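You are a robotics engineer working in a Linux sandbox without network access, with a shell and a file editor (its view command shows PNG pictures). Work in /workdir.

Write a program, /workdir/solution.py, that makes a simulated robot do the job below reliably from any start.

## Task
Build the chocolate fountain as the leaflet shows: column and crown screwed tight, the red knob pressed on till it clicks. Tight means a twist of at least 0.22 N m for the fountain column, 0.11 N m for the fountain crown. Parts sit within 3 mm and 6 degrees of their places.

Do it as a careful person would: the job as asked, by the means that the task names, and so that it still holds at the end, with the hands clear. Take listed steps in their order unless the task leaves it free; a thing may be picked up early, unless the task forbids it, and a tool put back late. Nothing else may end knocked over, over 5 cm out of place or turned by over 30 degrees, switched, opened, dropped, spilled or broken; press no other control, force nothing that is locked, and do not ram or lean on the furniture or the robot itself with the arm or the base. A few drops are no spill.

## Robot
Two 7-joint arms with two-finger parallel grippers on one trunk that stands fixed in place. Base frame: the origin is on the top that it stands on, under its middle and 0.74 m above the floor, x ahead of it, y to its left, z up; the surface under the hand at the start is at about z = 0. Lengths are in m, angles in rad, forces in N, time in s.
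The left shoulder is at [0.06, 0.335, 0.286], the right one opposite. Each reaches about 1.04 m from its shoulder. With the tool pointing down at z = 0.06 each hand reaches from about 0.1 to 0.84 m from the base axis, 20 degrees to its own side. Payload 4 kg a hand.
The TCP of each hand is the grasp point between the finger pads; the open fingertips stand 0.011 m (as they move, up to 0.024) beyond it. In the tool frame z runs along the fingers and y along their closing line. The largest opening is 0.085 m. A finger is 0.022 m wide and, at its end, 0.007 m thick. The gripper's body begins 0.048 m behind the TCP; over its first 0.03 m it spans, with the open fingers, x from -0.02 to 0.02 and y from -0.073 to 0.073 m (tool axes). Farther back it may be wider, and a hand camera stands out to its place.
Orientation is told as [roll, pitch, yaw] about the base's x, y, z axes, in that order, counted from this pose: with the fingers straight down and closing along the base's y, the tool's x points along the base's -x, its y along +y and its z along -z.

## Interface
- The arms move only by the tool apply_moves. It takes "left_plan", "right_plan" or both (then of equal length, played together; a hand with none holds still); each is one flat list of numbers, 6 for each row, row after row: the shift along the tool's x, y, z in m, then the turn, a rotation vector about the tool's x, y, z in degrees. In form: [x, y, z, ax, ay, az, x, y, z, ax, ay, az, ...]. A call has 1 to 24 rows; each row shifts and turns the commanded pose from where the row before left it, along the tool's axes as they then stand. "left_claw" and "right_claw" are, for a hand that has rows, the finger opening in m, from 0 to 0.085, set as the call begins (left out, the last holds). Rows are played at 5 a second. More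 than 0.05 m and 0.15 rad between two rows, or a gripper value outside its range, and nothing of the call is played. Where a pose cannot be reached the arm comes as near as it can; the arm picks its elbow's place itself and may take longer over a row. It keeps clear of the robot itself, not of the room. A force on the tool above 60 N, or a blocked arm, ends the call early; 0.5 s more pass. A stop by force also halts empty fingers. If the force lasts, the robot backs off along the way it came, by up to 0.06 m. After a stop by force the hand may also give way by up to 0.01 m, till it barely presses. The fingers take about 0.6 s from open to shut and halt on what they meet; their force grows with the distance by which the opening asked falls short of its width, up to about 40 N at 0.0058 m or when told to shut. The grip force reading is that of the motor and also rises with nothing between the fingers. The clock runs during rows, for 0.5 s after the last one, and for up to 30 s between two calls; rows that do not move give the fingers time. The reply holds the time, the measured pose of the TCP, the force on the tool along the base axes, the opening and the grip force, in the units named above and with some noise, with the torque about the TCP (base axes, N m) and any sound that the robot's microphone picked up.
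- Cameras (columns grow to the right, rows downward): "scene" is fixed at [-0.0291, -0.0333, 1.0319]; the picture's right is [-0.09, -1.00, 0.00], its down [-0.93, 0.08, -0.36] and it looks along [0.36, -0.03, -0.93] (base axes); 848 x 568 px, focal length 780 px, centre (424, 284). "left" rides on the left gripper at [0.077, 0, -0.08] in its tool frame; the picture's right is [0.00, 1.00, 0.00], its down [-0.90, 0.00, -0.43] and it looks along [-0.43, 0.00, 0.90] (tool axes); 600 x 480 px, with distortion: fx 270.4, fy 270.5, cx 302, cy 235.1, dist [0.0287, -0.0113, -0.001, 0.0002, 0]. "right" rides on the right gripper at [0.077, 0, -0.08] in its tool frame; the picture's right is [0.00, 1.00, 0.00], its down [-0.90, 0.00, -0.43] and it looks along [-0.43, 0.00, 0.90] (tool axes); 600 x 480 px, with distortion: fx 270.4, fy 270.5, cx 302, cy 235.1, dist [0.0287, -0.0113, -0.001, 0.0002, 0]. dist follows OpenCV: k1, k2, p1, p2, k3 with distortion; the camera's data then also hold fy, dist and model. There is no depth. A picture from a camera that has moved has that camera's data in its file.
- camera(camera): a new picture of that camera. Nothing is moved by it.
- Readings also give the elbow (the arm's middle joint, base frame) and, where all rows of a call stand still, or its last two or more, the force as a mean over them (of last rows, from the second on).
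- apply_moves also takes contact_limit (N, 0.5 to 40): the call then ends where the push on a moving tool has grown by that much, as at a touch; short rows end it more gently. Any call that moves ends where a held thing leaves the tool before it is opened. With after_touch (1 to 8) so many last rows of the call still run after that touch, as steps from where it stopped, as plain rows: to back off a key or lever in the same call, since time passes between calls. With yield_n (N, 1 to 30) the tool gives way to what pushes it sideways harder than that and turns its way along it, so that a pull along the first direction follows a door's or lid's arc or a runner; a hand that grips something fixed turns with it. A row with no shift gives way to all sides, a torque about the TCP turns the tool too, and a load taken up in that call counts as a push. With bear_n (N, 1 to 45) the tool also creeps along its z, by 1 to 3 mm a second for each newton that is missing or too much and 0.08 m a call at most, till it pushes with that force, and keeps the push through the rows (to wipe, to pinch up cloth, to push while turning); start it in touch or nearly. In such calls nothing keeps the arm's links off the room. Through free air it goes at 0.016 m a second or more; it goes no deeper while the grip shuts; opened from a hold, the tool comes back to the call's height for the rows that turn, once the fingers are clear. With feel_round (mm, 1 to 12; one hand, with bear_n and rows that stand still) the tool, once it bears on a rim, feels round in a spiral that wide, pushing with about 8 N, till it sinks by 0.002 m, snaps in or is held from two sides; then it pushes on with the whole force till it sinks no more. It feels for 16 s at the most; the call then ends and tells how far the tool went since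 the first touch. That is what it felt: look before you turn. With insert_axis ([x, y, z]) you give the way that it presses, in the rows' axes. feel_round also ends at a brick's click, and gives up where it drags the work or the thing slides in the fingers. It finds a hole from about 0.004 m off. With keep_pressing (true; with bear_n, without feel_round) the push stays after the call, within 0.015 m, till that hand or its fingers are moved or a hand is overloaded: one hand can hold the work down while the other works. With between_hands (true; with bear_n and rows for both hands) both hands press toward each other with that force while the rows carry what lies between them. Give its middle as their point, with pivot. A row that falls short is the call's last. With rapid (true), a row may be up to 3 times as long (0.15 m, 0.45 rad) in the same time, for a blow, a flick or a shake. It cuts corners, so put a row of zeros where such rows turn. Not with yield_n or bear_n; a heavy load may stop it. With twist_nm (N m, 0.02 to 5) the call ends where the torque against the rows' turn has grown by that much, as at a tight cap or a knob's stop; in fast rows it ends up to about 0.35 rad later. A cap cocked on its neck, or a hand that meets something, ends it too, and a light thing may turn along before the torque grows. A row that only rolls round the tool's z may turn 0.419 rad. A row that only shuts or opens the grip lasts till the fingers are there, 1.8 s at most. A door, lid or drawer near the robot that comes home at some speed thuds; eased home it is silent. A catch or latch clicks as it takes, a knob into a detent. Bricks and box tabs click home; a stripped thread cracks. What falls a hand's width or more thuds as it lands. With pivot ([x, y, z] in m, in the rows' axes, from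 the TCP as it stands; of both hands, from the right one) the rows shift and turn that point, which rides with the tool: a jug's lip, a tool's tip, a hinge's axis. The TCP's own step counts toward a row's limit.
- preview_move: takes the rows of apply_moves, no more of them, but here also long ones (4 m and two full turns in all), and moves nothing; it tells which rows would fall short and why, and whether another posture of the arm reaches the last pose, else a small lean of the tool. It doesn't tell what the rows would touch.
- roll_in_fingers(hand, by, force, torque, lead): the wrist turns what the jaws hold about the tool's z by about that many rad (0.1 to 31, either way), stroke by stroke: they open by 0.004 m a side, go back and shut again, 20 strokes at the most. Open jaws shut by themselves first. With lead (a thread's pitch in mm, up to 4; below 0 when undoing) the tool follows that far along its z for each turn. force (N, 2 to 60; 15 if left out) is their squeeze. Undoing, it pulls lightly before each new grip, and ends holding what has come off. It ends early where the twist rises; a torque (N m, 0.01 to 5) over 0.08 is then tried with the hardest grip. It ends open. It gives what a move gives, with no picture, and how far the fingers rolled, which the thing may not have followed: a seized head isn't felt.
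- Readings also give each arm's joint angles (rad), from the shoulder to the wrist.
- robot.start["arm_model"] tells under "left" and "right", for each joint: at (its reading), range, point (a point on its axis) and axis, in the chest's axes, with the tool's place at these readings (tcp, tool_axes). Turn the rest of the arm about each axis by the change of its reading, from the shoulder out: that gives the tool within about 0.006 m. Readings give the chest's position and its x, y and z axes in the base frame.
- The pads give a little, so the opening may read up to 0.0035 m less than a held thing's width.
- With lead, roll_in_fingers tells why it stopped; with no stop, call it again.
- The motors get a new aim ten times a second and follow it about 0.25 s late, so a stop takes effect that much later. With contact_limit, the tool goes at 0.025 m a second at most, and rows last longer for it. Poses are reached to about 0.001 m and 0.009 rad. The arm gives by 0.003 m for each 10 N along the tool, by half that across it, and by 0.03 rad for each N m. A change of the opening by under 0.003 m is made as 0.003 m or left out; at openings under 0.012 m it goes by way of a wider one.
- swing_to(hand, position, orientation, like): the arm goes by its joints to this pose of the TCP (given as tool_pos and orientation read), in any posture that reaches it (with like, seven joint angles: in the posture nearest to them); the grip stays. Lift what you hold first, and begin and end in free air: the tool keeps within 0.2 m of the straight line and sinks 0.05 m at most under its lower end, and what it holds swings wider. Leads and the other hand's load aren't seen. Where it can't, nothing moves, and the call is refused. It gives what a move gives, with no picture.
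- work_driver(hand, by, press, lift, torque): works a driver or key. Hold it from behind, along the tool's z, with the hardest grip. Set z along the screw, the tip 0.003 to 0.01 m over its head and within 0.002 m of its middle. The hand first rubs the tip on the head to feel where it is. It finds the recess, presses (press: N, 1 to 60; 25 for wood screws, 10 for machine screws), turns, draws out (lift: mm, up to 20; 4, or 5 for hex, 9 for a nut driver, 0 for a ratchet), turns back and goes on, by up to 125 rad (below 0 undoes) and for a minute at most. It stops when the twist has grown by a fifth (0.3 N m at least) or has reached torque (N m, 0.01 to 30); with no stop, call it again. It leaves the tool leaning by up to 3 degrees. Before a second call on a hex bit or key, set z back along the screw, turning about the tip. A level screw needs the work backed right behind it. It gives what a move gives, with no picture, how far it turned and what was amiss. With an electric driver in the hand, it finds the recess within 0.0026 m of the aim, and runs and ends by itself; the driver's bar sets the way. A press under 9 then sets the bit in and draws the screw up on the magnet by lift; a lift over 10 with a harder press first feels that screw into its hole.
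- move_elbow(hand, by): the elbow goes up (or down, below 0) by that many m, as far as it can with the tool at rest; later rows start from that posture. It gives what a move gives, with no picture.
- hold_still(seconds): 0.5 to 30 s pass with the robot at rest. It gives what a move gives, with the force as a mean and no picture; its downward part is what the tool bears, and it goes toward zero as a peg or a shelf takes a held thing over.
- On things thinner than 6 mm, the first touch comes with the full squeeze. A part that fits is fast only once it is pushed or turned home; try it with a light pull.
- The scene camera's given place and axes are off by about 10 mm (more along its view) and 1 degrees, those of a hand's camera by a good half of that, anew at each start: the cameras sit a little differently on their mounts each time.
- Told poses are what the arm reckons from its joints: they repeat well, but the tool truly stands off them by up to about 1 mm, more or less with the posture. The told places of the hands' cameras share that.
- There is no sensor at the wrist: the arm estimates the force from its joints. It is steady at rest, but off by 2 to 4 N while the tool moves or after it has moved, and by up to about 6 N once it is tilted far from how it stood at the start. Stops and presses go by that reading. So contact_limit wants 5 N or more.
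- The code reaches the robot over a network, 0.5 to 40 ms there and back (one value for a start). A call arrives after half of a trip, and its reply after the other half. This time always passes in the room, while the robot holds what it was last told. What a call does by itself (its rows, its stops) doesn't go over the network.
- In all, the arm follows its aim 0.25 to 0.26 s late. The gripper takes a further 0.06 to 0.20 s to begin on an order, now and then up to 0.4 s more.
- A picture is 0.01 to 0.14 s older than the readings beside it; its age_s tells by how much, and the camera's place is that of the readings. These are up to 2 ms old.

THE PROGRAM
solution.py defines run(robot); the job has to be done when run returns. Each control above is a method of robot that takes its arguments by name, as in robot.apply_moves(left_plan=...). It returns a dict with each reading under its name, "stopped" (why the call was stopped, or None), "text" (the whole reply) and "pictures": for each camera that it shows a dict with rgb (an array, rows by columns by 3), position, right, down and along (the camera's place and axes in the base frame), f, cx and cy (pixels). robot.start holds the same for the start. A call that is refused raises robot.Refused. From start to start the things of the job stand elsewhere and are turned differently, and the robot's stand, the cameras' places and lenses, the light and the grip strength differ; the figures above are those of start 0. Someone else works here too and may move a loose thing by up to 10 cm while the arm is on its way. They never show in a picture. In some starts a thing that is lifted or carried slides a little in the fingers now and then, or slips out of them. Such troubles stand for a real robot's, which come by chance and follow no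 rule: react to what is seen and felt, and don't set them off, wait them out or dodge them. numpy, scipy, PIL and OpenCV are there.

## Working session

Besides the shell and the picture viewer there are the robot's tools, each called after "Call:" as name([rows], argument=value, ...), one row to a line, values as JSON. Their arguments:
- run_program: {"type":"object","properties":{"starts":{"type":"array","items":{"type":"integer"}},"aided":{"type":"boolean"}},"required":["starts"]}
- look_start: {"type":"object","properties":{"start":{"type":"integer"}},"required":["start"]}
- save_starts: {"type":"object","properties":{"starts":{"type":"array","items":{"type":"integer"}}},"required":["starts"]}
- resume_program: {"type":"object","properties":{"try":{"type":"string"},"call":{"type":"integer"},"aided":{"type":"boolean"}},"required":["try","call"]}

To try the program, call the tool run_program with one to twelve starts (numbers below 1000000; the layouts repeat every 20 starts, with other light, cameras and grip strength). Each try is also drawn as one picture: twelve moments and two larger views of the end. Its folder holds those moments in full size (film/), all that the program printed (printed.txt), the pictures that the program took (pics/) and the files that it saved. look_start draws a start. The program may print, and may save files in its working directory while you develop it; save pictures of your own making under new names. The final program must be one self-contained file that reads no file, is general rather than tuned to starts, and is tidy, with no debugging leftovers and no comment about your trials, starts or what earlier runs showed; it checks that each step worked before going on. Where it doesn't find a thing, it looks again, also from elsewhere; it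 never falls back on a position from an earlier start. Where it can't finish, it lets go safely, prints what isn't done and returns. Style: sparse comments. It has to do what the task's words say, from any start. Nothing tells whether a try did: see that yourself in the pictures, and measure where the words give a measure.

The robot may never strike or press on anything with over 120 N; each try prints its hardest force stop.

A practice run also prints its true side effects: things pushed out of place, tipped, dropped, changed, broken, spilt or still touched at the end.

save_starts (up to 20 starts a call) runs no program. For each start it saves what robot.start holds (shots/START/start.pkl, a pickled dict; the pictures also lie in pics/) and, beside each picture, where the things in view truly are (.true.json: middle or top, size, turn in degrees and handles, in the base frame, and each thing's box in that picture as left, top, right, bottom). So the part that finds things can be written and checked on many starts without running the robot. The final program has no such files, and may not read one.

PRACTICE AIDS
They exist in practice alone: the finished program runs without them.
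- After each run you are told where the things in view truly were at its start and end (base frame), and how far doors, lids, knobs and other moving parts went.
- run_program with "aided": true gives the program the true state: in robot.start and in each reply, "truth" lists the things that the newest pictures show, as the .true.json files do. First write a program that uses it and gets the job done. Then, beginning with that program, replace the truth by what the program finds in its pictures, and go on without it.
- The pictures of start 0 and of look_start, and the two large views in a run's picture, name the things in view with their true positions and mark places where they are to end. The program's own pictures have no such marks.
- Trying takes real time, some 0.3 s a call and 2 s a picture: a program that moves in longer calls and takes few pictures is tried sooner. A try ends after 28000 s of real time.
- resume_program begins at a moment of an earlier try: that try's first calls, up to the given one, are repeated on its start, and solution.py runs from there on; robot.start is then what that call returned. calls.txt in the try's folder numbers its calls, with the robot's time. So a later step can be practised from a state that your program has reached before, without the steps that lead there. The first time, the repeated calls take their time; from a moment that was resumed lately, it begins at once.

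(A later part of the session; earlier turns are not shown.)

View /workdir/v/m8.png

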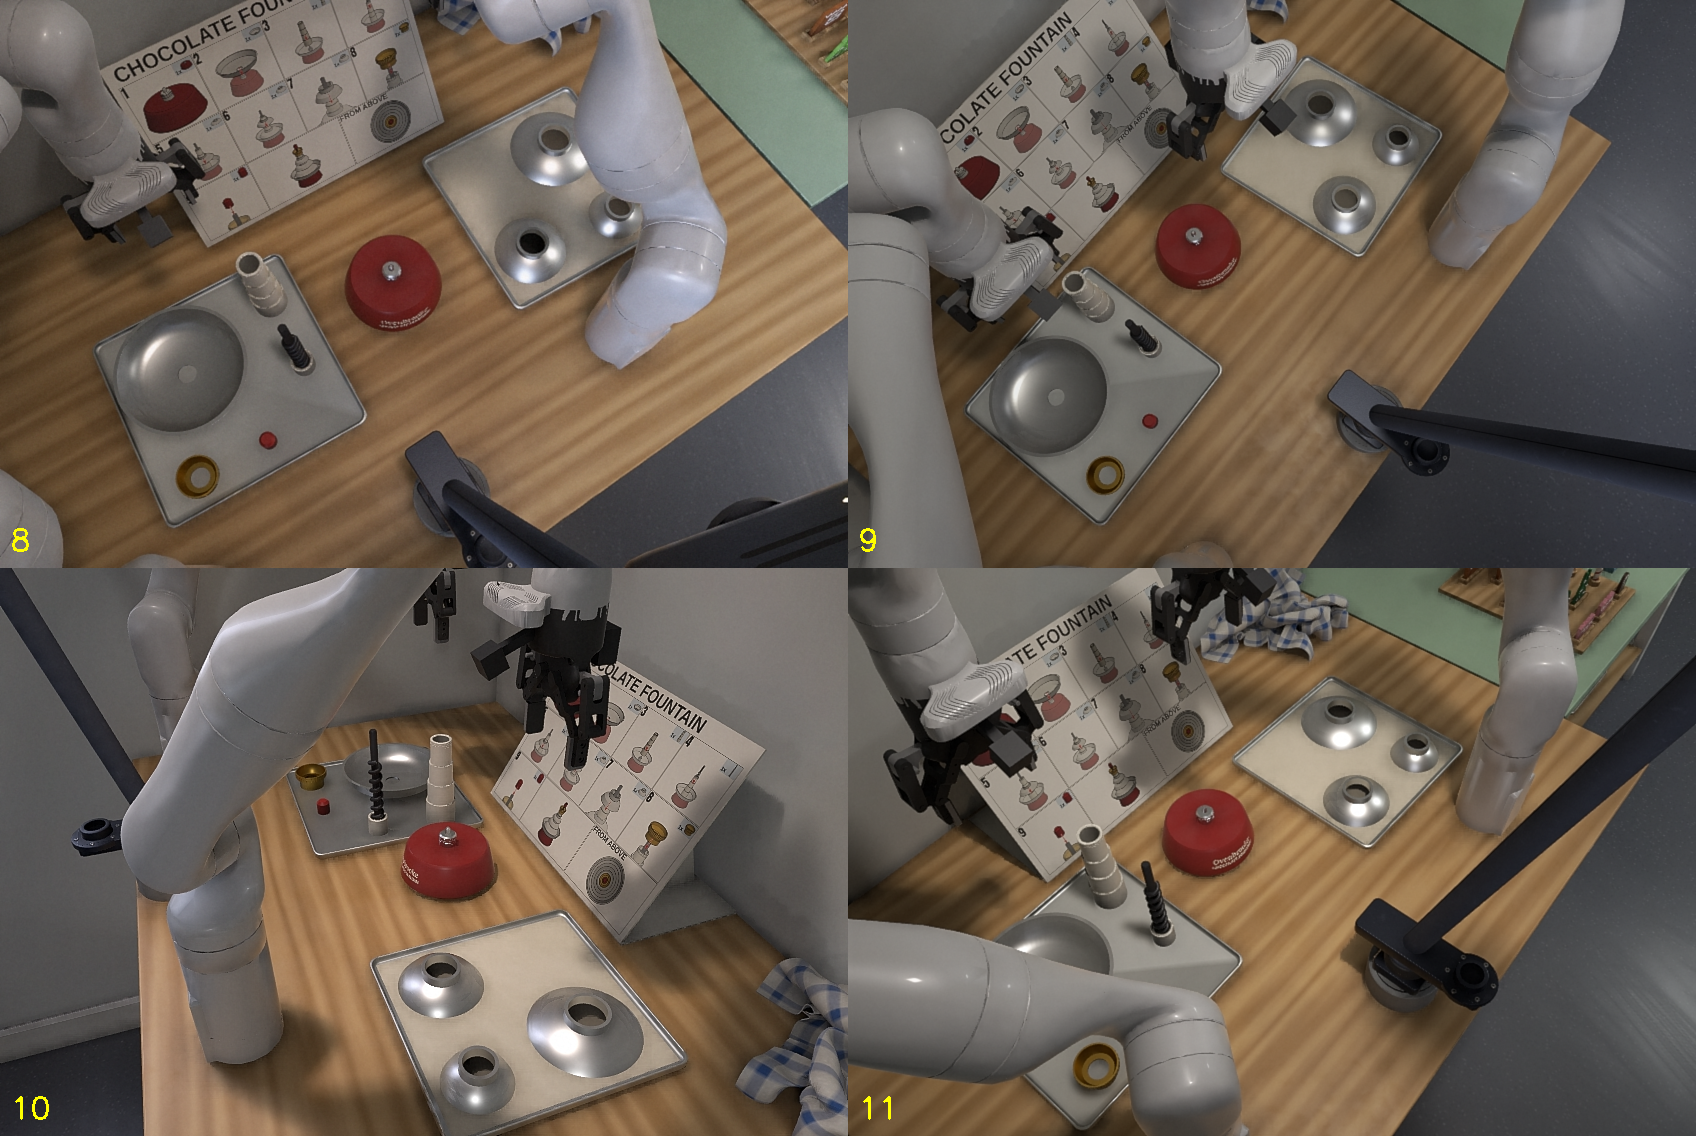

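```bash
cd /workdir; python3 -c "
import pickle
for i in range(20):
    d=pickle.load(open(f'shots/{i}/start.pkl','rb'))
    P=d['pictures']
    import numpy as np
    from scipy.spatial.transform import Rotation as R
    out=[]
    for c in ['left','right']:
        Rt=R.from_euler('xyz',d[c+'_orientation']).as_matrix()@np.diag([-1,1,-1])
        out.append((P[c]['rgb'].shape,P[c]['f'],P[c]['cx'],P[c]['cy'],np.round(Rt.T@(P[c]['position']-d[c+'_tool_pos']),4).tolist(),np.round(Rt.T@P[c]['along'],3).tolist()))
    print(i,out,P['scene']['position'],P['scene']['f'])
"
cat > lib0.py <<'EOF'
import numpy as np, cv2
from scipy.spatial.transform import Rotation as Rot
DOWN = np.diag([-1.0, 1.0, -1.0])
def orient(yaw=0.0, pitch=0.0, roll=0.0):
    return Rot.from_euler('xyz', [roll, pitch, yaw], degrees=True).as_matrix() @ DOWN
class Bot:
    def __init__(s, robot):
        s.r = robot; s.last = robot.start; s.n = 0
    def pose(s, h):
        return np.array(s.last[h + '_tool_pos'], float), Rot.from_euler('xyz', s.last[h + '_orientation']).as_matrix() @ DOWN
    def call(s, name, **k):
        s.last = getattr(s.r, name)(**k)
        return s.last
    def rows(s, h, p1, R1, step=0.045, astep=0.14):
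        p0, R0 = s.pose(h)
        rv = Rot.from_matrix(R0.T @ R1).as_rotvec()
        n = max(1, int(np.ceil(max(np.linalg.norm(p1 - p0) / step, np.linalg.norm(rv) / astep))))
        out = []
        for i in range(n):
            Ri = R0 @ Rot.from_rotvec(rv * i / n).as_matrix()
            out.append(list(Ri.T @ (p1 - p0) / n) + list(np.degrees(rv / n)))
        return out
    def go(s, h, p, R=None, claw=None, step=0.045, astep=0.14, **k):
        if R is None: R = s.pose(h)[1]
        rows = s.rows(h, np.array(p, float), R, step, astep)
        for i in range(0, len(rows), 24):
            a = {h + '_plan': [float(x) for r in rows[i:i + 24] for x in r]}
            if claw is not None: a[h + '_claw'] = claw
            s.call('apply_moves', **a, **k)
            if s.last['stopped']: print('STOP', s.last['stopped']); break
        return s.last
    def snap(s, h, name=None):
        r = s.r.camera(camera=h)
        return r['pictures'][h]
    def show(s, h, tag=''):
        l = s.last
        print(tag, h, 't', l['time'], l[h + '_tool_pos'], l[h + '_orientation'], 'F', l[h + '_wrist_force'], 'T', l[h + '_ft_torque'], 'w', l[h + '_grip_width'], l[h + '_grasp_force'], l['stopped'])
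EOF
cat lib0.py > solution.py; cat >> solution.py <<'EOF'
def run(robot):
    b = Bot(robot)
    print(robot.start.keys())
    h='right'
    r=b.go(h,[0.45,-0.2,0.33],orient())
    print(r['text']); print(r.keys(), r['pictures'].keys())
    # leaflet views
    n=np.array([-0.81,0,0.59]); up=np.array([0.59,0,0.81]); c=np.array([0.644,-0.198,0.133])
    R=orient(pitch=-40)
    for u in (0.10,0.0,-0.07):
        for y in (0.12,0.0,-0.12):
            cam=c+up*u+np.array([0,y,0])+n*0.17
            p=cam-R@np.array([0.077,0,-0.08])
            b.go(h,p,R,claw=0.085); b.show(h); b.snap(h)
    b.go(h,[0.45,-0.3,0.33],orient())
    for t in ([0.412,-0.098,0.083],[0.432,-0.391,0.036],[0.303,-0.265,0.036],[0.287,-0.41,0.036]):
        b.go(h,[t[0],t[1],0.2],orient())
        b.go(h,[t[0],t[1],t[2]+0.04],orient()); b.show(h); b.snap(h)
        b.go(h,[t[0],t[1],0.2],orient())
    b.go(h,[0.35,-0.35,0.33],orient())
    h='left'
    for t in ([0.404,0.218,0.05],[0.439,0.066,0.154],[0.329,0.07,0.187],[0.263,0.262,0.033],[0.259,0.162,0.027]):
        b.go(h,[t[0],t[1],0.3],orient())
        b.go(h,[t[0],t[1],t[2]+0.03],orient()); b.show(h); b.snap(h)
        b.go(h,[t[0],t[1],0.3],orient())
EOF
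```

```text
0 [((480, 600, 3), 270.4, 302.0, 235.1, [0.0763, 0.0004, -0.081], [-0.429, -0.003, 0.903]), ((480, 600, 3), 270.4, 302.0, 235.1, [0.0771, -0.001, -0.0795], [-0.429, -0.003, 0.903])] [-0.0291 -0.0333  1.0319] 780.3
1 [((480, 600, 3), 270.4, 302.0, 235.1, [0.0766, 0.0001, -0.0808], [-0.429, 0.001, 0.903]), ((480, 600, 3), 270.4, 302.0, 235.1, [0.077, -0.0006, -0.0795], [-0.43, 0.0, 0.903])] [-0.0353 -0.022   1.0453] 780.3
2 [((480, 600, 3), 270.4, 302.0, 235.1, [0.0768, -0.0004, -0.081], [-0.431, 0.0, 0.903]), ((480, 600, 3), 270.4, 302.0, 235.1, [0.0774, 0.0005, -0.0799], [-0.431, -0.001, 0.903])] [-0.0141  0.4819  0.9291] 780.3
3 [((480, 600, 3), 270.4, 302.0, 235.1, [0.0763, -0.0001, -0.0807], [-0.431, 0.0, 0.902]), ((480, 600, 3), 270.4, 302.0, 235.1, [0.0773, -0.0004, -0.0795], [-0.432, 0.001, 0.902])] [-0.1036 -0.06    1.0432] 664.7
4 [((480, 600, 3), 270.4, 302.0, 235.1, [0.0773, 0.0003, -0.0808], [-0.428, -0.001, 0.904]), ((480, 600, 3), 270.4, 302.0, 235.1, [0.0761, 0.0006, -0.0794], [-0.429, -0.001, 0.903])] [ 0.0632 -0.1054  1.0834] 667.6
5 [((480, 600, 3), 270.4, 302.0, 235.1, [0.0775, 0.0, -0.0808], [-0.43, -0.0, 0.903]), ((480, 600, 3), 270.4, 302.0, 235.1, [0.0767, 0.0009, -0.0791], [-0.43, 0.0, 0.903])] [-0.3688 -1.1443  1.3331] 780.3
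6 [((480, 600, 3), 270.4, 302.0, 235.1, [0.0769, 0.0002, -0.0806], [-0.43, -0.0, 0.903]), ((480, 600, 3), 270.4, 302.0, 235.1, [0.0765, -0.0006, -0.0795], [-0.43, 0.0, 0.903])] [0.036  0.0296 1.0896] 780.3
7 [((480, 600, 3), 270.4, 302.0, 235.1, [0.0772, -0.0003, -0.0804], [-0.43, 0.0, 0.903]), ((480, 600, 3), 270.4, 302.0, 235.1, [0.0772, 0.0005, -0.0797], [-0.431, -0.001, 0.902])] [ 0.0075 -0.1568  1.0649] 680.1
8 [((480, 600, 3), 270.4, 302.0, 235.1, [0.0766, 0.0003, -0.0806], [-0.432, -0.002, 0.902]), ((480, 600, 3), 270.4, 302.0, 235.1, [0.0769, -0.0007, -0.0796], [-0.431, -0.001, 0.902])] [-0.0403  0.0794  1.0466] 759.3
9 [((480, 600, 3), 270.4, 302.0, 235.1, [0.077, -0.0001, -0.0807], [-0.431, -0.0, 0.902]), ((480, 600, 3), 270.4, 302.0, 235.1, [0.0772, 0.0004, -0.0795], [-0.431, -0.001, 0.902])] [0.0682 0.1588 1.0654] 675.2
10 [((480, 600, 3), 270.4, 302.0, 235.1, [0.0773, 0.0002, -0.0807], [-0.43, -0.001, 0.903]), ((480, 600, 3), 270.4, 302.0, 235.1, [0.0767, 0.0005, -0.0797], [-0.43, 0.0, 0.903])] [ 0.0819 -0.9091  0.6243] 683.7
11 [((480, 600, 3), 270.4, 302.0, 235.1, [0.0769, -0.0001, -0.0806], [-0.43, 0.0, 0.903]), ((480, 600, 3), 270.4, 302.0, 235.1, [0.0775, 0.0, -0.0793], [-0.43, -0.001, 0.903])] [-0.1375  0.4461  0.8966] 717.1
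12 [((480, 600, 3), 270.4, 302.0, 235.1, [0.0772, -0.0001, -0.0809], [-0.43, 0.001, 0.903]), ((480, 600, 3), 270.4, 302.0, 235.1, [0.0769, 0.0007, -0.0794], [-0.431, 0.003, 0.902])] [0.0053 0.0829 1.0761] 780.3
13 [((480, 600, 3), 270.4, 302.0, 235.1, [0.0771, -0.0008, -0.0809], [-0.431, 0.0, 0.902]), ((480, 600, 3), 270.4, 302.0, 235.1, [0.0773, 0.0006, -0.0793], [-0.431, 0.001, 0.902])] [3.0900e-02 6.0000e-04 1.0949e+00] 780.3
14 [((480, 600, 3), 270.4, 302.0, 235.1, [0.0771, -0.0004, -0.0805], [-0.431, 0.001, 0.903]), ((480, 600, 3), 270.4, 302.0, 235.1, [0.0766, 0.0008, -0.0795], [-0.431, -0.001, 0.903])] [-0.0014 -0.9297  0.401 ] 727.6
15 [((480, 600, 3), 270.4, 302.0, 235.1, [0.0769, -0.0004, -0.0805], [-0.43, 0.002, 0.903]), ((480, 600, 3), 270.4, 302.0, 235.1, [0.077, 0.0006, -0.0796], [-0.432, 0.001, 0.902])] [0.0329 0.3133 1.0428] 693.9
16 [((480, 600, 3), 270.4, 302.0, 235.1, [0.0773, 0.0003, -0.0809], [-0.431, 0.0, 0.902]), ((480, 600, 3), 270.4, 302.0, 235.1, [0.076, -0.0001, -0.0794], [-0.432, 0.001, 0.902])] [0.1066 0.0185 1.0965] 780.3
17 [((480, 600, 3), 270.4, 302.0, 235.1, [0.0767, -0.0005, -0.0808], [-0.431, 0.0, 0.902]), ((480, 600, 3), 270.4, 302.0, 235.1, [0.0777, 0.0001, -0.0792], [-0.431, -0.0, 0.902])] [-0.3139 -0.7456  1.062 ] 780.3
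18 [((480, 600, 3), 270.4, 302.0, 235.1, [0.0765, -0.0004, -0.0812], [-0.429, 0.002, 0.903]), ((480, 600, 3), 270.4, 302.0, 235.1, [0.0777, -0.0003, -0.0796], [-0.43, 0.001, 0.903])] [ 0.0751 -0.8172  0.6279] 676.0
19 [((480, 600, 3), 270.4, 302.0, 235.1, [0.0769, -0.0004, -0.0808], [-0.43, -0.0, 0.903]), ((480, 600, 3), 270.4, 302.0, 235.1, [0.0776, -0.0001, -0.0795], [-0.429, 0.001, 0.903])] [-0.1221  0.3673  0.8863] 780.3
```

Call:
run_program(starts=[0], aided=true)

```text
start 0: the program ran to its end; ended at 65 s after 57 calls; force stops 0; side effects: none; picture: runs/002_start0/film.png
truly, at the start (base frame, m): fountain base middle [0.412, -0.098, 0.042], turned -91.0 degrees; fountain basin middle [0.404, 0.218, 0.021], turned -92.0 degrees; fountain auger middle [0.329, 0.07, 0.097], turned -92.0 degrees; large fountain tier middle [0.432, -0.391, 0.02], turned -91.0 degrees; middle fountain tier middle [0.303, -0.265, 0.02], turned -91.0 degrees; small fountain tier middle [0.287, -0.41, 0.02], turned -91.0 degrees; fountain column middle [0.439, 0.066, 0.079], turned -92.0 degrees; fountain crown middle [0.263, 0.262, 0.019], turned -92.0 degrees; auger knob middle [0.259, 0.162, 0.016], turned -92.0 degrees; leaflet middle [0.644, -0.198, 0.133], turned -89.0 degrees; tier tray middle [0.372, -0.336, 0.006], turned -91.0 degrees; basin tray middle [0.363, 0.174, 0.017], turned -92.0 degrees
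truly, at the end (base frame, m): fountain base middle [0.32, -0.064, 0.042], turned -90.0 degrees; fountain basin middle [0.404, 0.218, 0.021], turned -92.0 degrees; fountain auger middle [0.329, 0.07, 0.097], turned -92.0 degrees; large fountain tier middle [0.432, -0.391, 0.02], turned -91.0 degrees; middle fountain tier middle [0.303, -0.265, 0.02], turned -91.0 degrees; small fountain tier middle [0.287, -0.41, 0.02], turned -91.0 degrees; fountain column middle [0.439, 0.066, 0.079], turned -92.0 degrees; fountain crown middle [0.263, 0.262, 0.019], turned -92.0 degrees; auger knob middle [0.259, 0.162, 0.016], turned -92.0 degrees; basin tray middle [0.363, 0.174, 0.017], turned -92.0 degrees; tier tray middle [0.372, -0.336, 0.006], turned -91.0 degrees; leaflet middle [0.644, -0.198, 0.133], turned -89.0 degrees
 'left_grip_width', 'left_grasp_force', 'left_joint angles', 'left_elbow', 'right_tool_pos', 'right_orientation', 'right_wrist_force', 'right_ft_torque', 'right_grip_width', 'right_grasp_force', 'right_joint angles', 'right_elbow', "right joints allow a turn about the tool's z of", 'chest position', 'chest axes', 'truth', 'pictures']) dict_keys([])
 right t 3.2 [0.676, -0.0789, 0.301] [-0.005, -0.693, 0.0] F [0.8, 0.8, 0.8] T [0.04, 0.21, 0.17] w 0.0852 0.1 None
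 right t 4.4 [0.6753, -0.1984, 0.3028] [0.009, -0.7, -0.005] F [-0.4, 1.0, 1.2] T [-0.02, 0.28, 0.05] w 0.0852 0.0 None
 right t 5.5 [0.6761, -0.3183, 0.3029] [0.002, -0.702, 0.001] F [-1.2, 0.7, 1.1] T [0.16, 0.17, -0.05] w 0.0852 0.2 None
 right t 8.0 [0.6178, -0.0781, 0.2202] [-0.01, -0.696, 0.005] F [0.2, 1.6, 1.1] T [0.01, 0.18, 0.02] w 0.0852 0.1 None
 right t 9.9 [0.6167, -0.197, 0.2214] [0.0, -0.7, -0.002] F [0.0, 0.9, 0.9] T [0.24, 0.25, 0.08] w 0.0852 0.2 None
 right t 11.1 [0.6164, -0.3178, 0.2212] [0.001, -0.695, 0.0] F [-0.2, 1.0, 0.9] T [0.22, 0.3, 0.01] w 0.0852 0.1 None
 right t 13.6 [0.5753, -0.0791, 0.1649] [-0.002, -0.7, -0.002] F [-0.9, 0.0, 0.5] T [0.21, 0.26, 0.12] w 0.0852 0.0 None
 right t 15.9 [0.5752, -0.1974, 0.1639] [0.002, -0.695, 0.0] F [0.4, 1.7, 2.1] T [-0.13, 0.45, 0.1] w 0.0852 0.1 None
 right t 17.1 [0.5755, -0.3185, 0.1651] [0.003, -0.695, 0.002] F [0.2, 1.0, 0.6] T [0.13, 0.4, 0.06] w 0.0852 0.2 None
 right t 24.2 [0.4109, -0.0976, 0.1228] [-0.003, 0.002, -0.002] F [-1.6, -0.4, -0.1] T [0.34, -0.18, 0.08] w 0.0852 0.1 None
 right t 30.5 [0.4324, -0.392, 0.0767] [0.0, -0.003, -0.001] F [-0.6, 0.5, 0.8] T [-0.04, 0.31, -0.1] w 0.0852 0.2 None
 right t 34.3 [0.3024, -0.2645, 0.0757] [0.005, 0.007, 0.004] F [-1.7, 0.2, 0.5] T [0.16, 0.08, -0.12] w 0.0852 0.0 None
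 right t 38.2 [0.2869, -0.4099, 0.0759] [0.0, 0.003, 0.003] F [-0.6, 0.4, 0.8] T [0.23, 0.25, 0.02] w 0.0852 0.0 None
 left t 43.2 [0.4041, 0.2178, 0.0795] [0.0, 0.004, 0.002] F [0.5, 0.6, -0.8] T [-0.13, 0.09, -0.03] w 0.0852 0.0 None
 left t 48.7 [0.4387, 0.0659, 0.1844] [-0.004, 0.005, -0.001] F [-1.7, 0.9, -0.9] T [-0.08, -0.24, 0.08] w 0.0852 0.0 None
 left t 52.8 [0.3289, 0.0696, 0.2173] [-0.003, 0.007, -0.002] F [0.0, 1.1, -1.1] T [-0.11, -0.02, 0.0] w 0.0852 0.1 None
 left t 57.9 [0.2626, 0.2619, 0.0797] [0.009, 0.006, -0.002] F [0.5, 0.6, -1.3] T [-0.21, 0.14, -0.05] w 0.0852 0.1 None
 left t 63.0 [0.2588, 0.1623, 0.0569] [0.0, 0.002, 0.0] F [2.1, 1.6, -0.5] T [-0.21, 0.39, 0.01] w 0.0852 0.0 None
```

```bash
cd /workdir; ls runs/002_start0 runs/002_start0/pics | head -80; head -30 runs/002_start0/printed.txt | cut -c1-400; head -20 runs/002_start0/calls.txt | cut -c1-250
```

```text
runs/002_start0:
calls.txt
film
film.png
pics
printed.txt
solution.py

runs/002_start0/pics:
000_left.json
000_left.png
000_right.json
000_right.png
000_scene.json
000_scene.png
003_right.json
003_right.png
005_right.json
005_right.png
008_right.json
008_right.png
010_right.json
010_right.png
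012_right.json
012_right.png
015_right.json
015_right.png
017_right.json
017_right.png
019_right.json
019_right.png
022_right.json
022_right.png
027_right.json
027_right.png
032_right.json
032_right.png
037_right.json
037_right.png
041_right.json
041_right.png
047_left.json
047_left.png
052_left.json
052_left.png
057_left.json
057_left.png
062_left.json
062_left.png
067_left.json
067_left.png
dict_keys(['stopped', 'text', 'time', 'left_tool_pos', 'left_orientation', 'left_wrist_force', 'left_ft_torque', 'left_grip_width', 'left_grasp_force', 'left_joint angles', 'left_elbow', 'right_tool_pos', 'right_orientation', 'right_wrist_force', 'right_ft_torque', 'right_grip_width', 'right_grasp_force', 'right_joint angles', 'right_elbow', 'chest position', 'chest axes', 'truth', 'pictures', 'ar
time: 1.3
left_tool_pos: [0.4268, 0.1697, 0.3125]
left_orientation: [0.0, 0.002, 0.002]
left_wrist_force: [0.1, 0.1, 0.1]
left_ft_torque: [-0.01, 0.04, 0.0]
left_grip_width: 0.0852
left_grasp_force: 0.2
left_joint angles: [-0.037, 0.279, -0.588, 1.564, 0.157, 1.347, 2.571]
left_elbow: [0.1719, 0.341, 0.6911]
right_tool_pos: [0.4498, -0.1999, 0.3307]
right_orientation: [0.002, -0.002, 0.002]
right_wrist_force: [-1.0, 0.3, -0.4]
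right_ft_torque: [0.12, 0.24, -0.14]
right_grip_width: 0.0852
right_grasp_force: 0.1
right_joint angles: [-0.471, 0.515, -1.283, 1.477, 0.492, 1.511, 2.34]
right_elbow: [0.2351, -0.4301, 0.6549]
right joints allow a turn about the tool's z of: [5.934, -1.222]
chest position: [-0.0002, 0.0001, 0.2859]
chest axes: [[1.0, 0.0, 0.0], [0.0, 1.0, 0.0], [0.0, 0.0, 1.0]]
dict_keys(['stopped', 'text', 'time', 'left_tool_pos', 'left_orientation', 'left_wrist_force', 'left_ft_torque', 'left_grip_width', 'left_grasp_force', 'left_joint angles', 'left_elbow', 'right_tool_pos', 'right_orientation', 'right_wrist_force', 'right_ft_torque', 'right_grip_width', 'right_grasp_force', 'right_joint angles', 'right_elbow', "right joints allow a turn about the tool's z of", 'ches
 right t 3.2 [0.676, -0.0789, 0.301] [-0.005, -0.693, 0.0] F [0.8, 0.8, 0.8] T [0.04, 0.21, 0.17] w 0.0852 0.1 None
 right t 4.4 [0.6753, -0.1984, 0.3028] [0.009, -0.7, -0.005] F [-0.4, 1.0, 1.2] T [-0.02, 0.28, 0.05] w 0.0852 0.0 None
 right t 5.5 [0.6761, -0.3183, 0.3029] [0.002, -0.702, 0.001] F [-1.2, 0.7, 1.1] T [0.16, 0.17, -0.05] w 0.0852 0.2 None
 right t 8.0 [0.6178, -0.0781, 0.2202] [-0.01, -0.696, 0.005] F [0.2, 1.6, 1.1] T [0.01, 0.18, 0.02] w 0.0852 0.1 None
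 right t 9.9 [0.6167, -0.197, 0.2214] [0.0, -0.7, -0.002] F [0.0, 0.9, 0.9] T [0.24, 0.25, 0.08] w 0.0852 0.2 None
 right t 11.1 [0.6164, -0.3178, 0.2212] [0.001, -0.695, 0.0] F [-0.2, 1.0, 0.9] T [0.22, 0.3, 0.01] w 0.0852 0.1 None
 right t 13.6 [0.5753, -0.0791, 0.1649] [-0.002, -0.7, -0.002] F [-0.9, 0.0, 0.5] T [0.21, 0.26, 0.12] w 0.0852 0.0 None
 right t 15.9 [0.5752, -0.1974, 0.1639] [0.002, -0.695, 0.0] F [0.4, 1.7, 2.1] T [-0.13, 0.45, 0.1] w 0.0852 0.1 None
1 1.3 s apply_moves
2 3.2 s apply_moves
3 3.2 s camera
4 4.4 s apply_moves
5 4.4 s camera
6 5.5 s apply_moves
7 5.5 s camera
8 8.0 s apply_moves
9 8.1 s camera
10 9.9 s apply_moves
11 10.0 s camera
12 11.1 s apply_moves
13 11.1 s camera
14 13.6 s apply_moves
15 13.6 s camera
16 15.9 s apply_moves
17 15.9 s camera
18 17.1 s apply_moves
19 17.1 s camera
20 20.7 s apply_moves
```

View /workdir/runs/002_start0/film.png

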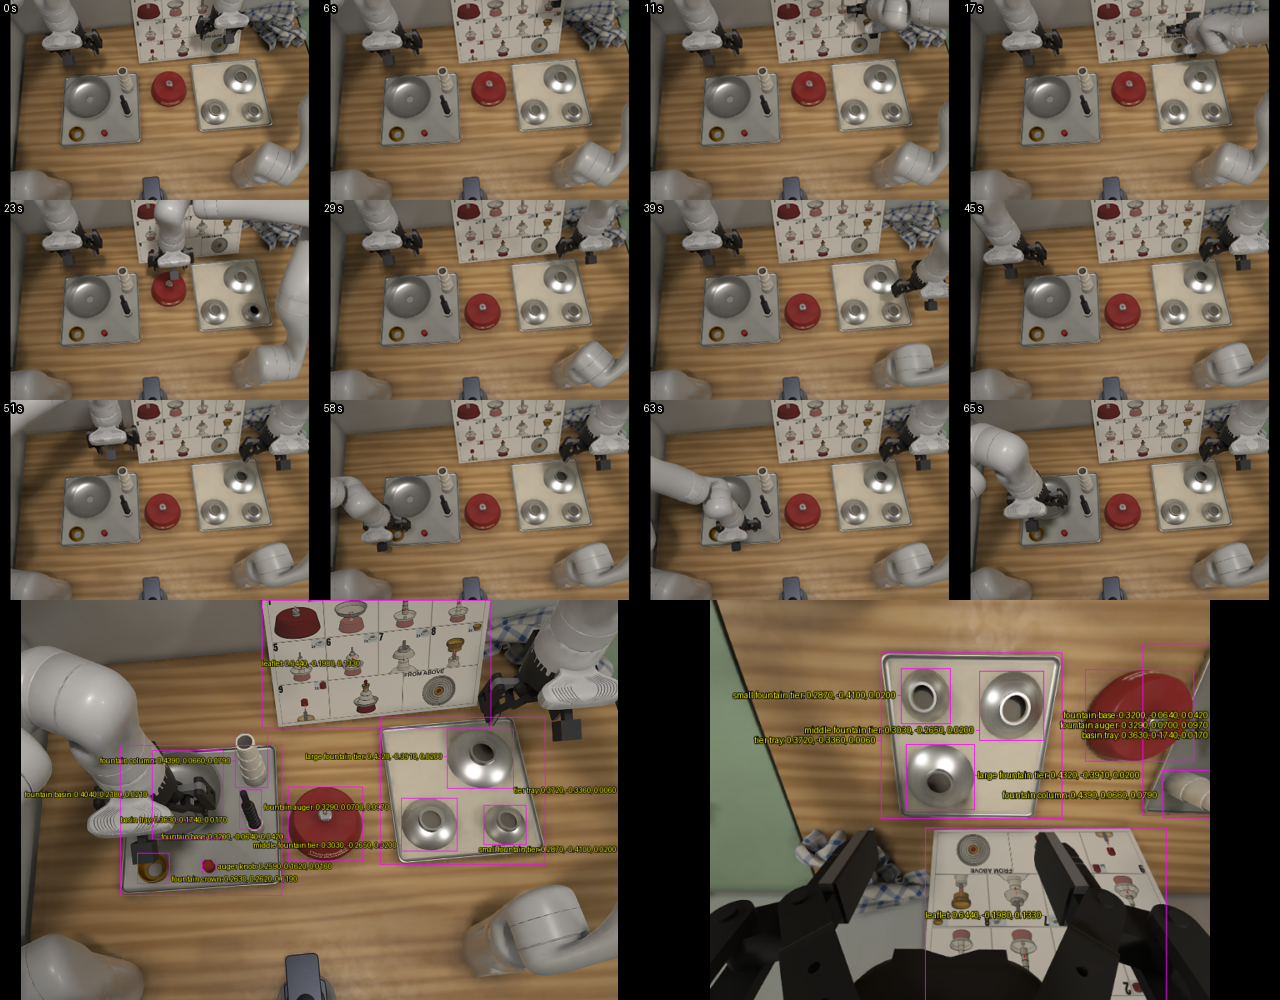

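```bash
cd /workdir; python3 -c "
import cv2, numpy as np
P='runs/002_start0/pics/'
L=lambda n: cv2.imread(P+n+'.png')[::-1,::-1]
rows=[np.hstack([L(f'{i:03d}_right')[130:] for i in r]) for r in ([3,5,7] if 0 else [3,5,8],[10,12,15],[17,19,22])]
cv2.imwrite('v/a.png',np.vstack(rows))
"; ls runs/002_start0/pics | tr '\n' ' '
```

```text
000_left.json 000_left.png 000_right.json 000_right.png 000_scene.json 000_scene.png 003_right.json 003_right.png 005_right.json 005_right.png 008_right.json 008_right.png 010_right.json 010_right.png 012_right.json 012_right.png 015_right.json 015_right.png 017_right.json 017_right.png 019_right.json 019_right.png 022_right.json 022_right.png 027_right.json 027_right.png 032_right.json 032_right.png 037_right.json 037_right.png 041_right.json 041_right.png 047_left.json 047_left.png 052_left.json 052_left.png 057_left.json 057_left.png 062_left.json 062_left.png 067_left.json 067_left.png 
```

View /workdir/v/a.png

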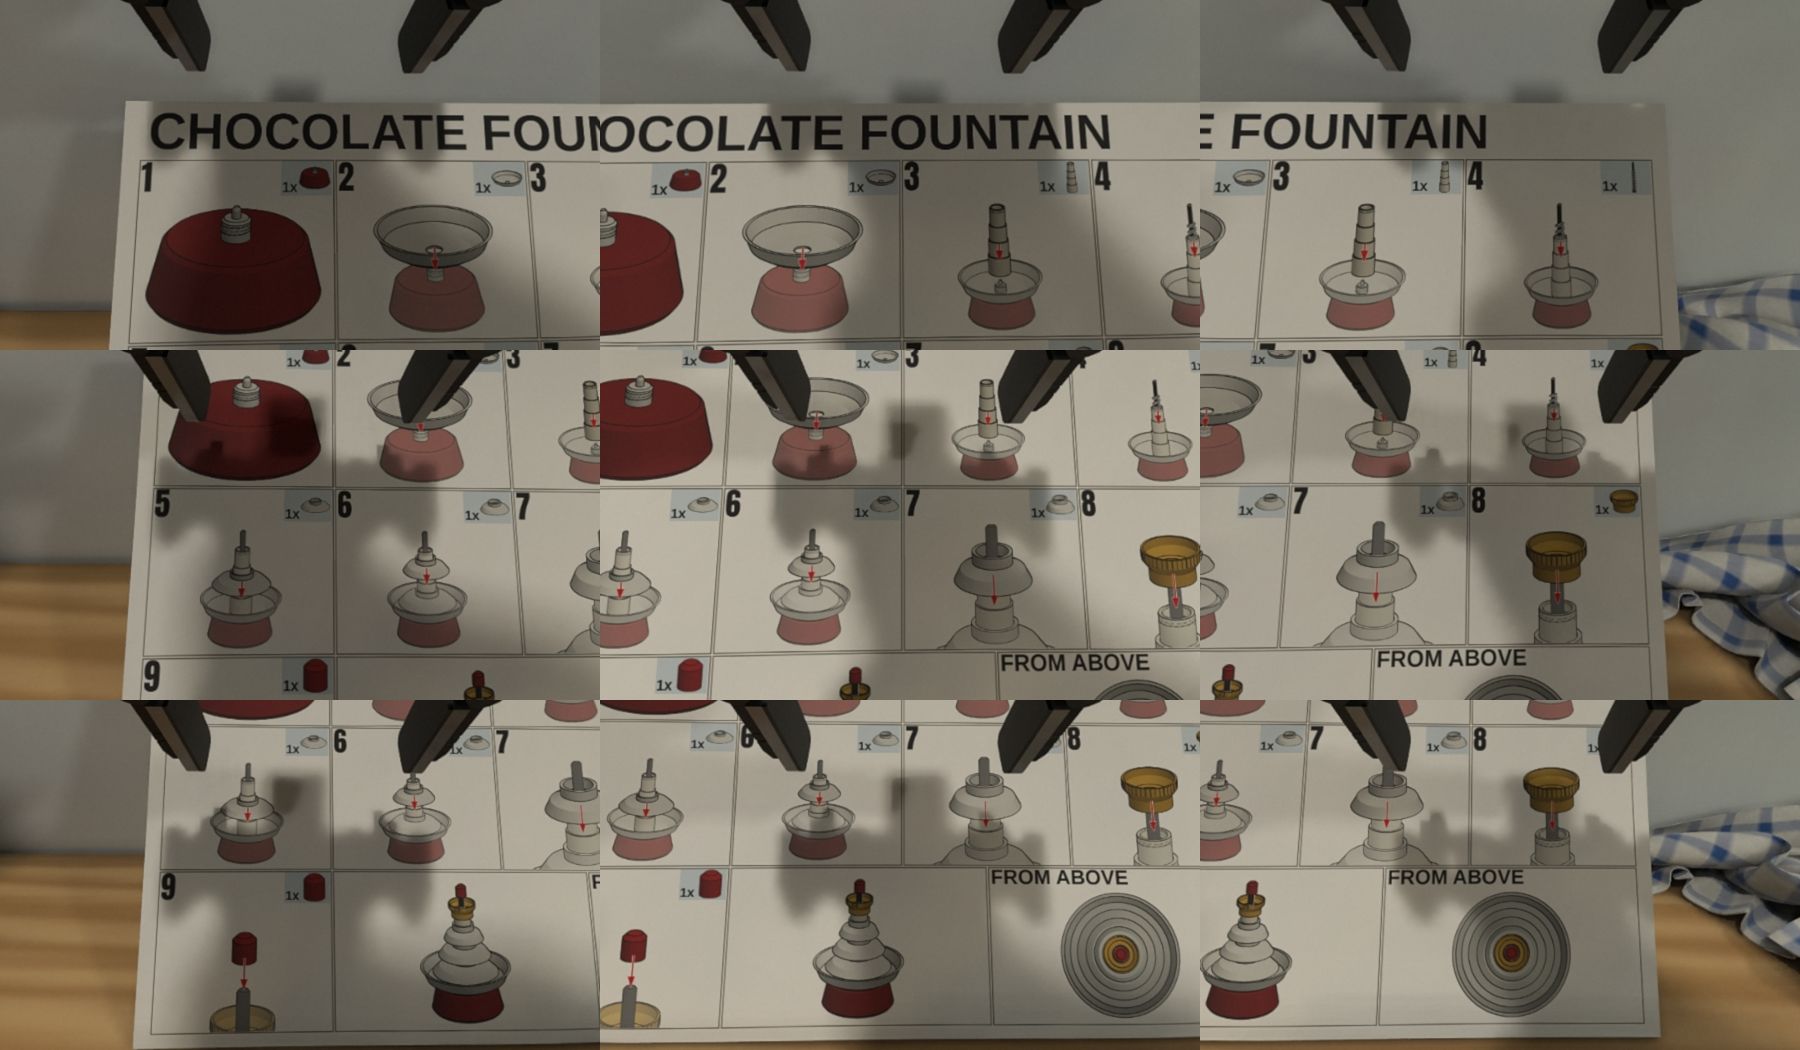

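```bash
cd /workdir; python3 -c "
import cv2, numpy as np
P='runs/002_start0/pics/'
L=lambda n: cv2.imread(P+n+'.png')
n=['027_right','032_right','037_right','041_right','047_left','052_left','057_left','062_left','067_left']
rows=[np.hstack([L(x) for x in n[i:i+3]]) for i in (0,3,6)]
cv2.imwrite('v/a.png',np.vstack(rows))
"
```

```text
(no output)
```

View /workdir/v/a.png

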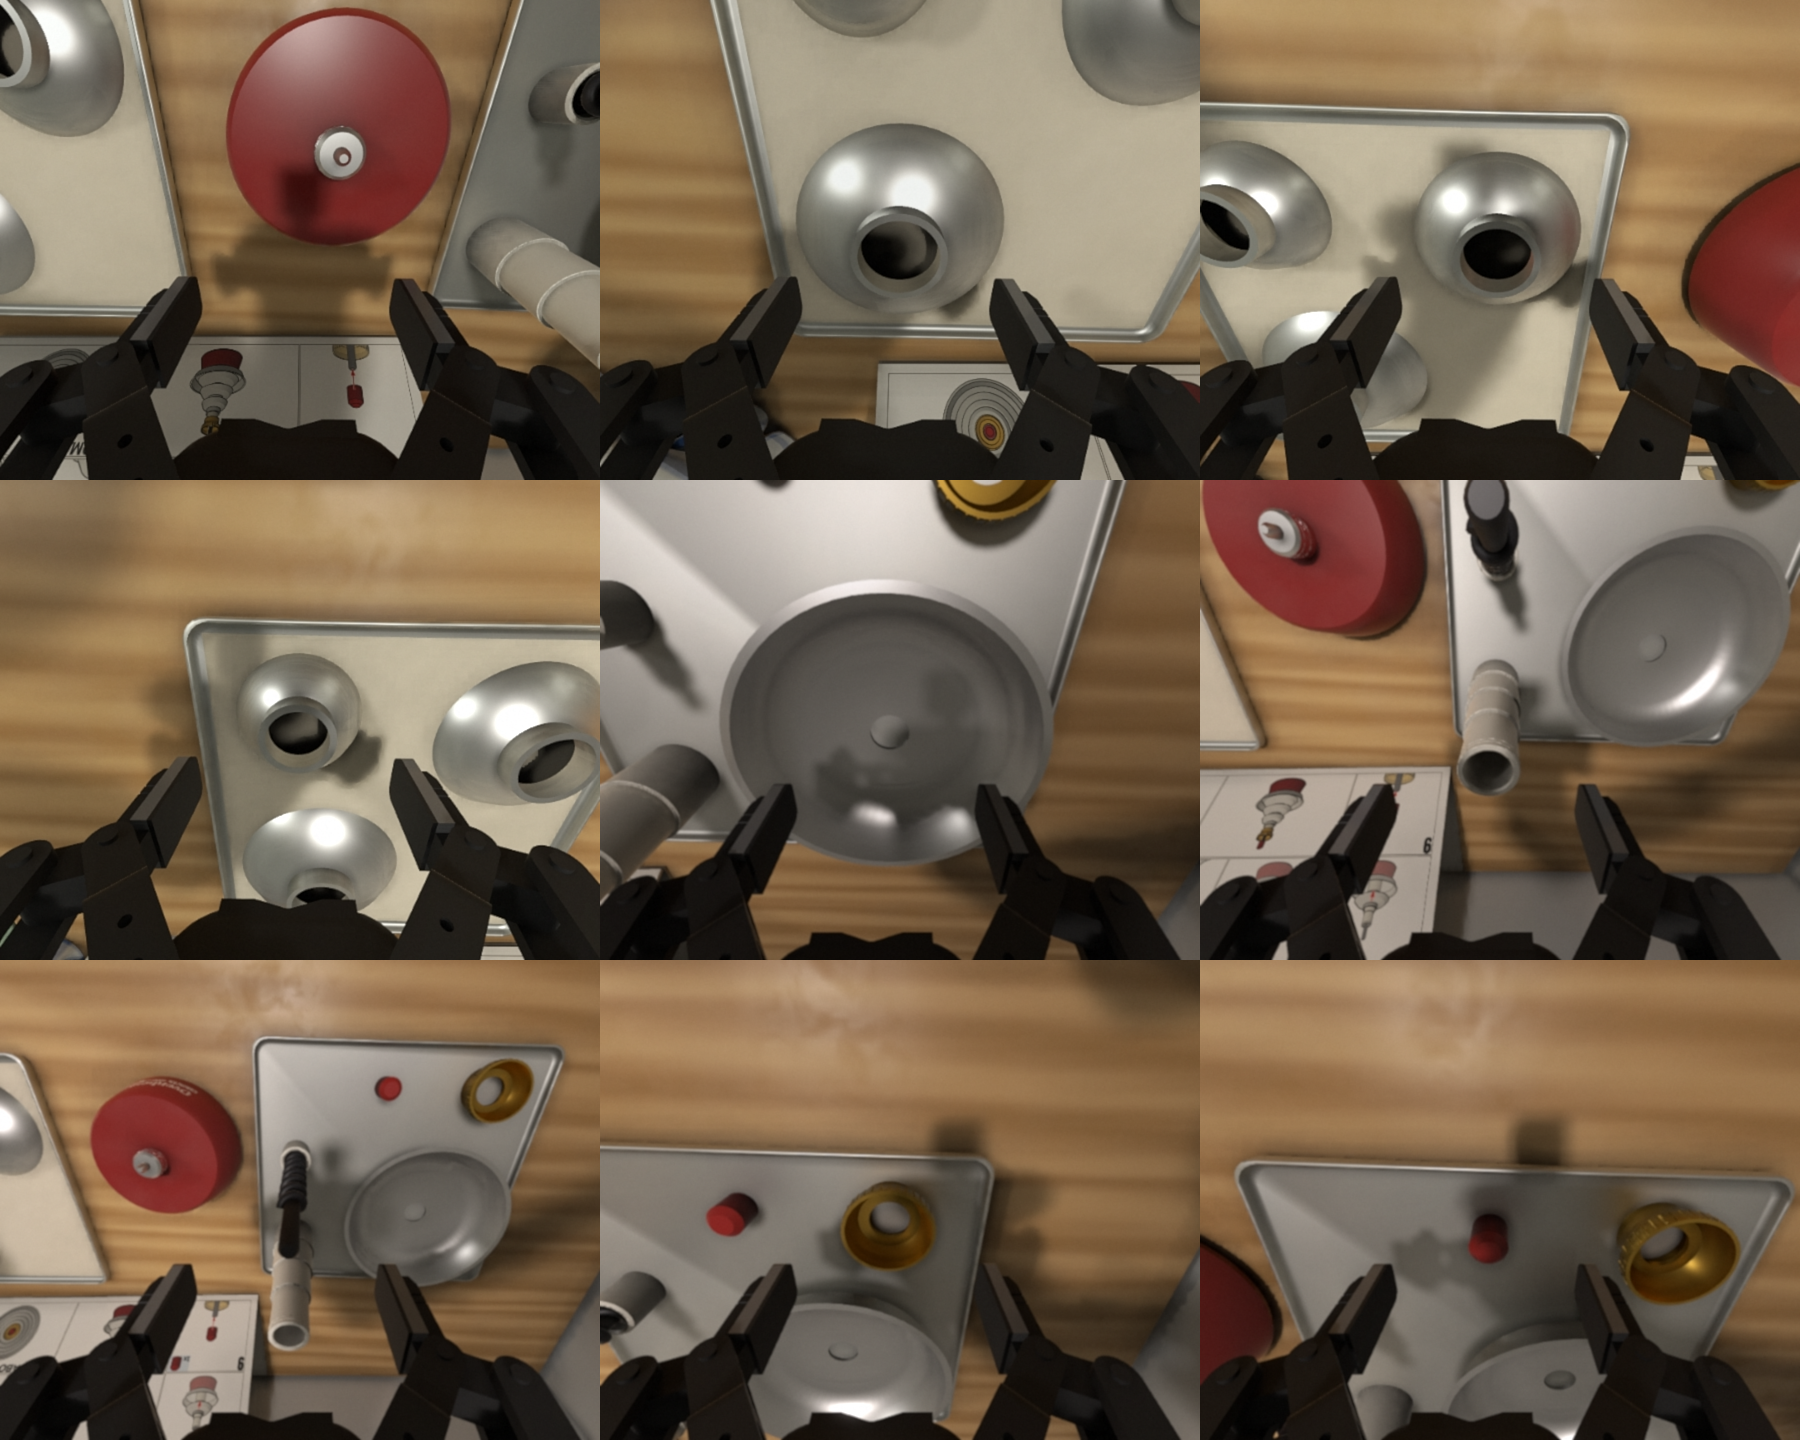

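```bash
cd /workdir; cat lib0.py > solution.py; cat >> solution.py <<'EOF'
import pickle
def run(robot):
    b = Bot(robot); log=[]
    def shot(h):
        b.call('hold_still',seconds=0.5)
        r=robot.camera(camera=h); 
        log.append((h,{k:v for k,v in r.items() if k!='text'}))
    def look(h,target,dist,yaw,pitch,roll=0):
        R=orient(yaw,pitch,roll)
        d=R@np.array([-0.55,0,0.835])
        cam=np.array(target)-d*dist
        p=cam-R@np.array([0.077,0,-0.08])
        b.go(h,p,R); b.show(h); shot(h)
    b.go('right',[0.4,-0.35,0.33],orient())
    t=[0.36,0.19,0.03]
    for a in [(0.4,0,0),(0.4,0,20),(0.36,0,35),(0.4,-45,20),(0.4,-80,10),(0.38,-60,0,),(0.36,0,20),(0.4,40,20),(0.4,0,20,20),(0.4,0,20,-20)]:
        look('left',t,*a)
    b.go('left',[0.4,0.35,0.35],orient())
    t=[0.36,-0.27,0.03]
    for a in [(0.36,0,0),(0.36,0,20),(0.3,0,35),(0.36,45,20),(0.36,80,10),(0.3,60,0,),(0.27,0,20),(0.36,-40,20),(0.36,0,20,20),(0.36,0,20,-20)]:
        look('right',t,*a)
    b.go('right',[0.4,-0.35,0.33],orient())
    pickle.dump(log,open('log.pkl','wb'))
EOF
```

```text
(no output)
```

Call:
run_program(starts=[0], aided=true)

```text
start 0: the program ran to its end; ended at 57 s after 63 calls; force stops 0; side effects: pressed on wallx+ with the arm or base; picture: runs/003_start0/film.png
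truly, at the start (base frame, m): fountain base middle [0.412, -0.098, 0.042], turned -91.0 degrees; fountain basin middle [0.404, 0.218, 0.021], turned -92.0 degrees; fountain auger middle [0.329, 0.07, 0.097], turned -92.0 degrees; large fountain tier middle [0.432, -0.391, 0.02], turned -91.0 degrees; middle fountain tier middle [0.303, -0.265, 0.02], turned -91.0 degrees; small fountain tier middle [0.287, -0.41, 0.02], turned -91.0 degrees; fountain column middle [0.439, 0.066, 0.079], turned -92.0 degrees; fountain crown middle [0.263, 0.262, 0.019], turned -92.0 degrees; auger knob middle [0.259, 0.162, 0.016], turned -92.0 degrees; leaflet middle [0.644, -0.198, 0.133], turned -89.0 degrees; tier tray middle [0.372, -0.336, 0.006], turned -91.0 degrees; basin tray middle [0.363, 0.174, 0.017], turned -92.0 degrees
truly, at the end (base frame, m): fountain base middle [0.412, -0.098, 0.042], turned -91.0 degrees; fountain basin middle [0.404, 0.218, 0.021], turned -92.0 degrees; fountain auger middle [0.329, 0.07, 0.097], turned -92.0 degrees; large fountain tier middle [0.432, -0.391, 0.02], turned -91.0 degrees; middle fountain tier middle [0.303, -0.265, 0.02], turned -91.0 degrees; small fountain tier middle [0.287, -0.41, 0.02], turned -91.0 degrees; fountain column middle [0.439, 0.066, 0.079], turned -92.0 degrees; fountain crown middle [0.263, 0.262, 0.019], turned -92.0 degrees; auger knob middle [0.259, 0.162, 0.016], turned -92.0 degrees; tier tray middle [0.372, -0.336, 0.006], turned -91.0 degrees; basin tray middle [0.363, 0.174, 0.017], turned -92.0 degrees; leaflet middle [0.644, -0.198, 0.133], turned -89.0 degrees
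: the arm was blocked (upper arm on something outside); the commanded pose is now the measured one
STOP stopped in row 2 (left hand): the arm was blocked (upper arm on something outside); the commanded pose is now the measured one
 left t 14.2 [0.3306, 0.2449, 0.3149] [0.012, 0.281, -1.047] F [1.0, 1.0, 1.2] T [-0.19, 0.2, 0.0] w 0.0852 0.1 stopped in row 2 (left hand): the arm was blocked (upper arm on something outside); the commanded pose is now the measured one
 left t 17.5 [0.3223, 0.1896, 0.279] [0.002, 0.349, 0.005] F [1.1, 0.1, 1.4] T [0.14, 0.15, 0.01] w 0.0852 0.0 None
 left t 20.1 [0.324, 0.1604, 0.3175] [-0.002, 0.349, 0.696] F [1.8, 1.5, -2.6] T [-0.16, 0.27, -0.05] w 0.0852 0.0 None
 left t 23.1 [0.3062, 0.1034, 0.3035] [0.349, 0.352, 0.0] F [3.4, 1.1, 1.0] T [-0.09, 0.52, 0.08] w 0.0852 0.1 None
STOP stopped in row 5 (left hand): the arm was blocked (upper arm on something outside); the commanded pose is now the measured one
 left t 26.5 [0.3039, 0.2073, 0.3031] [-0.079, 0.339, -0.021] F [1.0, -0.6, -0.4] T [0.11, 0.16, -0.05] w 0.0852 0.0 stopped in row 5 (left hand): the arm was blocked (upper arm on something outside); the commanded pose is now the measured one
STOP stopped in row 4 (left hand): the arm was blocked; the commanded pose is now the measured one
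 right t 30.4 [0.239, -0.2703, 0.2506] [0.0, -0.003, 0.0] F [-0.6, -0.2, 0.9] T [0.08, 0.3, 0.05] w 0.0852 0.0 None
 right t 33.2 [0.3223, -0.2695, 0.2784] [0.004, 0.351, -0.001] F [-1.8, 0.7, 0.0] T [-0.04, 0.11, -0.14] w 0.0852 0.0 None
 right t 35.2 [0.3861, -0.2704, 0.2197] [-0.003, 0.623, 0.0] F [-0.3, -0.7, 0.2] T [0.0, 0.18, -0.16] w 0.0852 0.1 None
 right t 38.0 [0.3326, -0.2971, 0.2776] [0.0, 0.346, 0.782] F [0.0, -0.1, -1.2] T [0.15, 0.36, -0.16] w 0.0852 0.0 None
 right t 40.5 [0.346, -0.3497, 0.2684] [-0.005, 0.173, 1.396] F [-1.1, 0.3, 0.2] T [0.15, 0.29, 0.0] w 0.0852 0.1 None
 right t 42.7 [0.3164, -0.3473, 0.201] [0.0, 0.0, 1.055] F [-1.3, 0.5, 0.8] T [0.28, 0.06, -0.07] w 0.0852 0.1 None
 right t 45.9 [0.3436, -0.2698, 0.1914] [0.0, 0.351, -0.005] F [-0.4, -0.3, -0.2] T [0.12, 0.05, -0.19] w 0.0852 0.1 None
 right t 48.5 [0.3302, -0.2453, 0.2787] [0.004, 0.349, -0.7] F [-1.6, 0.0, 1.2] T [-0.19, 0.1, -0.16] w 0.0852 0.0 None
 right t 51.2 [0.3171, -0.3454, 0.2666] [0.348, 0.346, -0.004] F [-1.6, 1.8, 0.0] T [-0.08, 0.23, -0.23] w 0.0852 0.1 None
 right t 53.8 [0.3173, -0.1944, 0.2666] [-0.351, 0.351, -0.002] F [1.5, -0.2, -1.2] T [0.04, 0.44, -0.06] w 0.0852 0.1 None
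```

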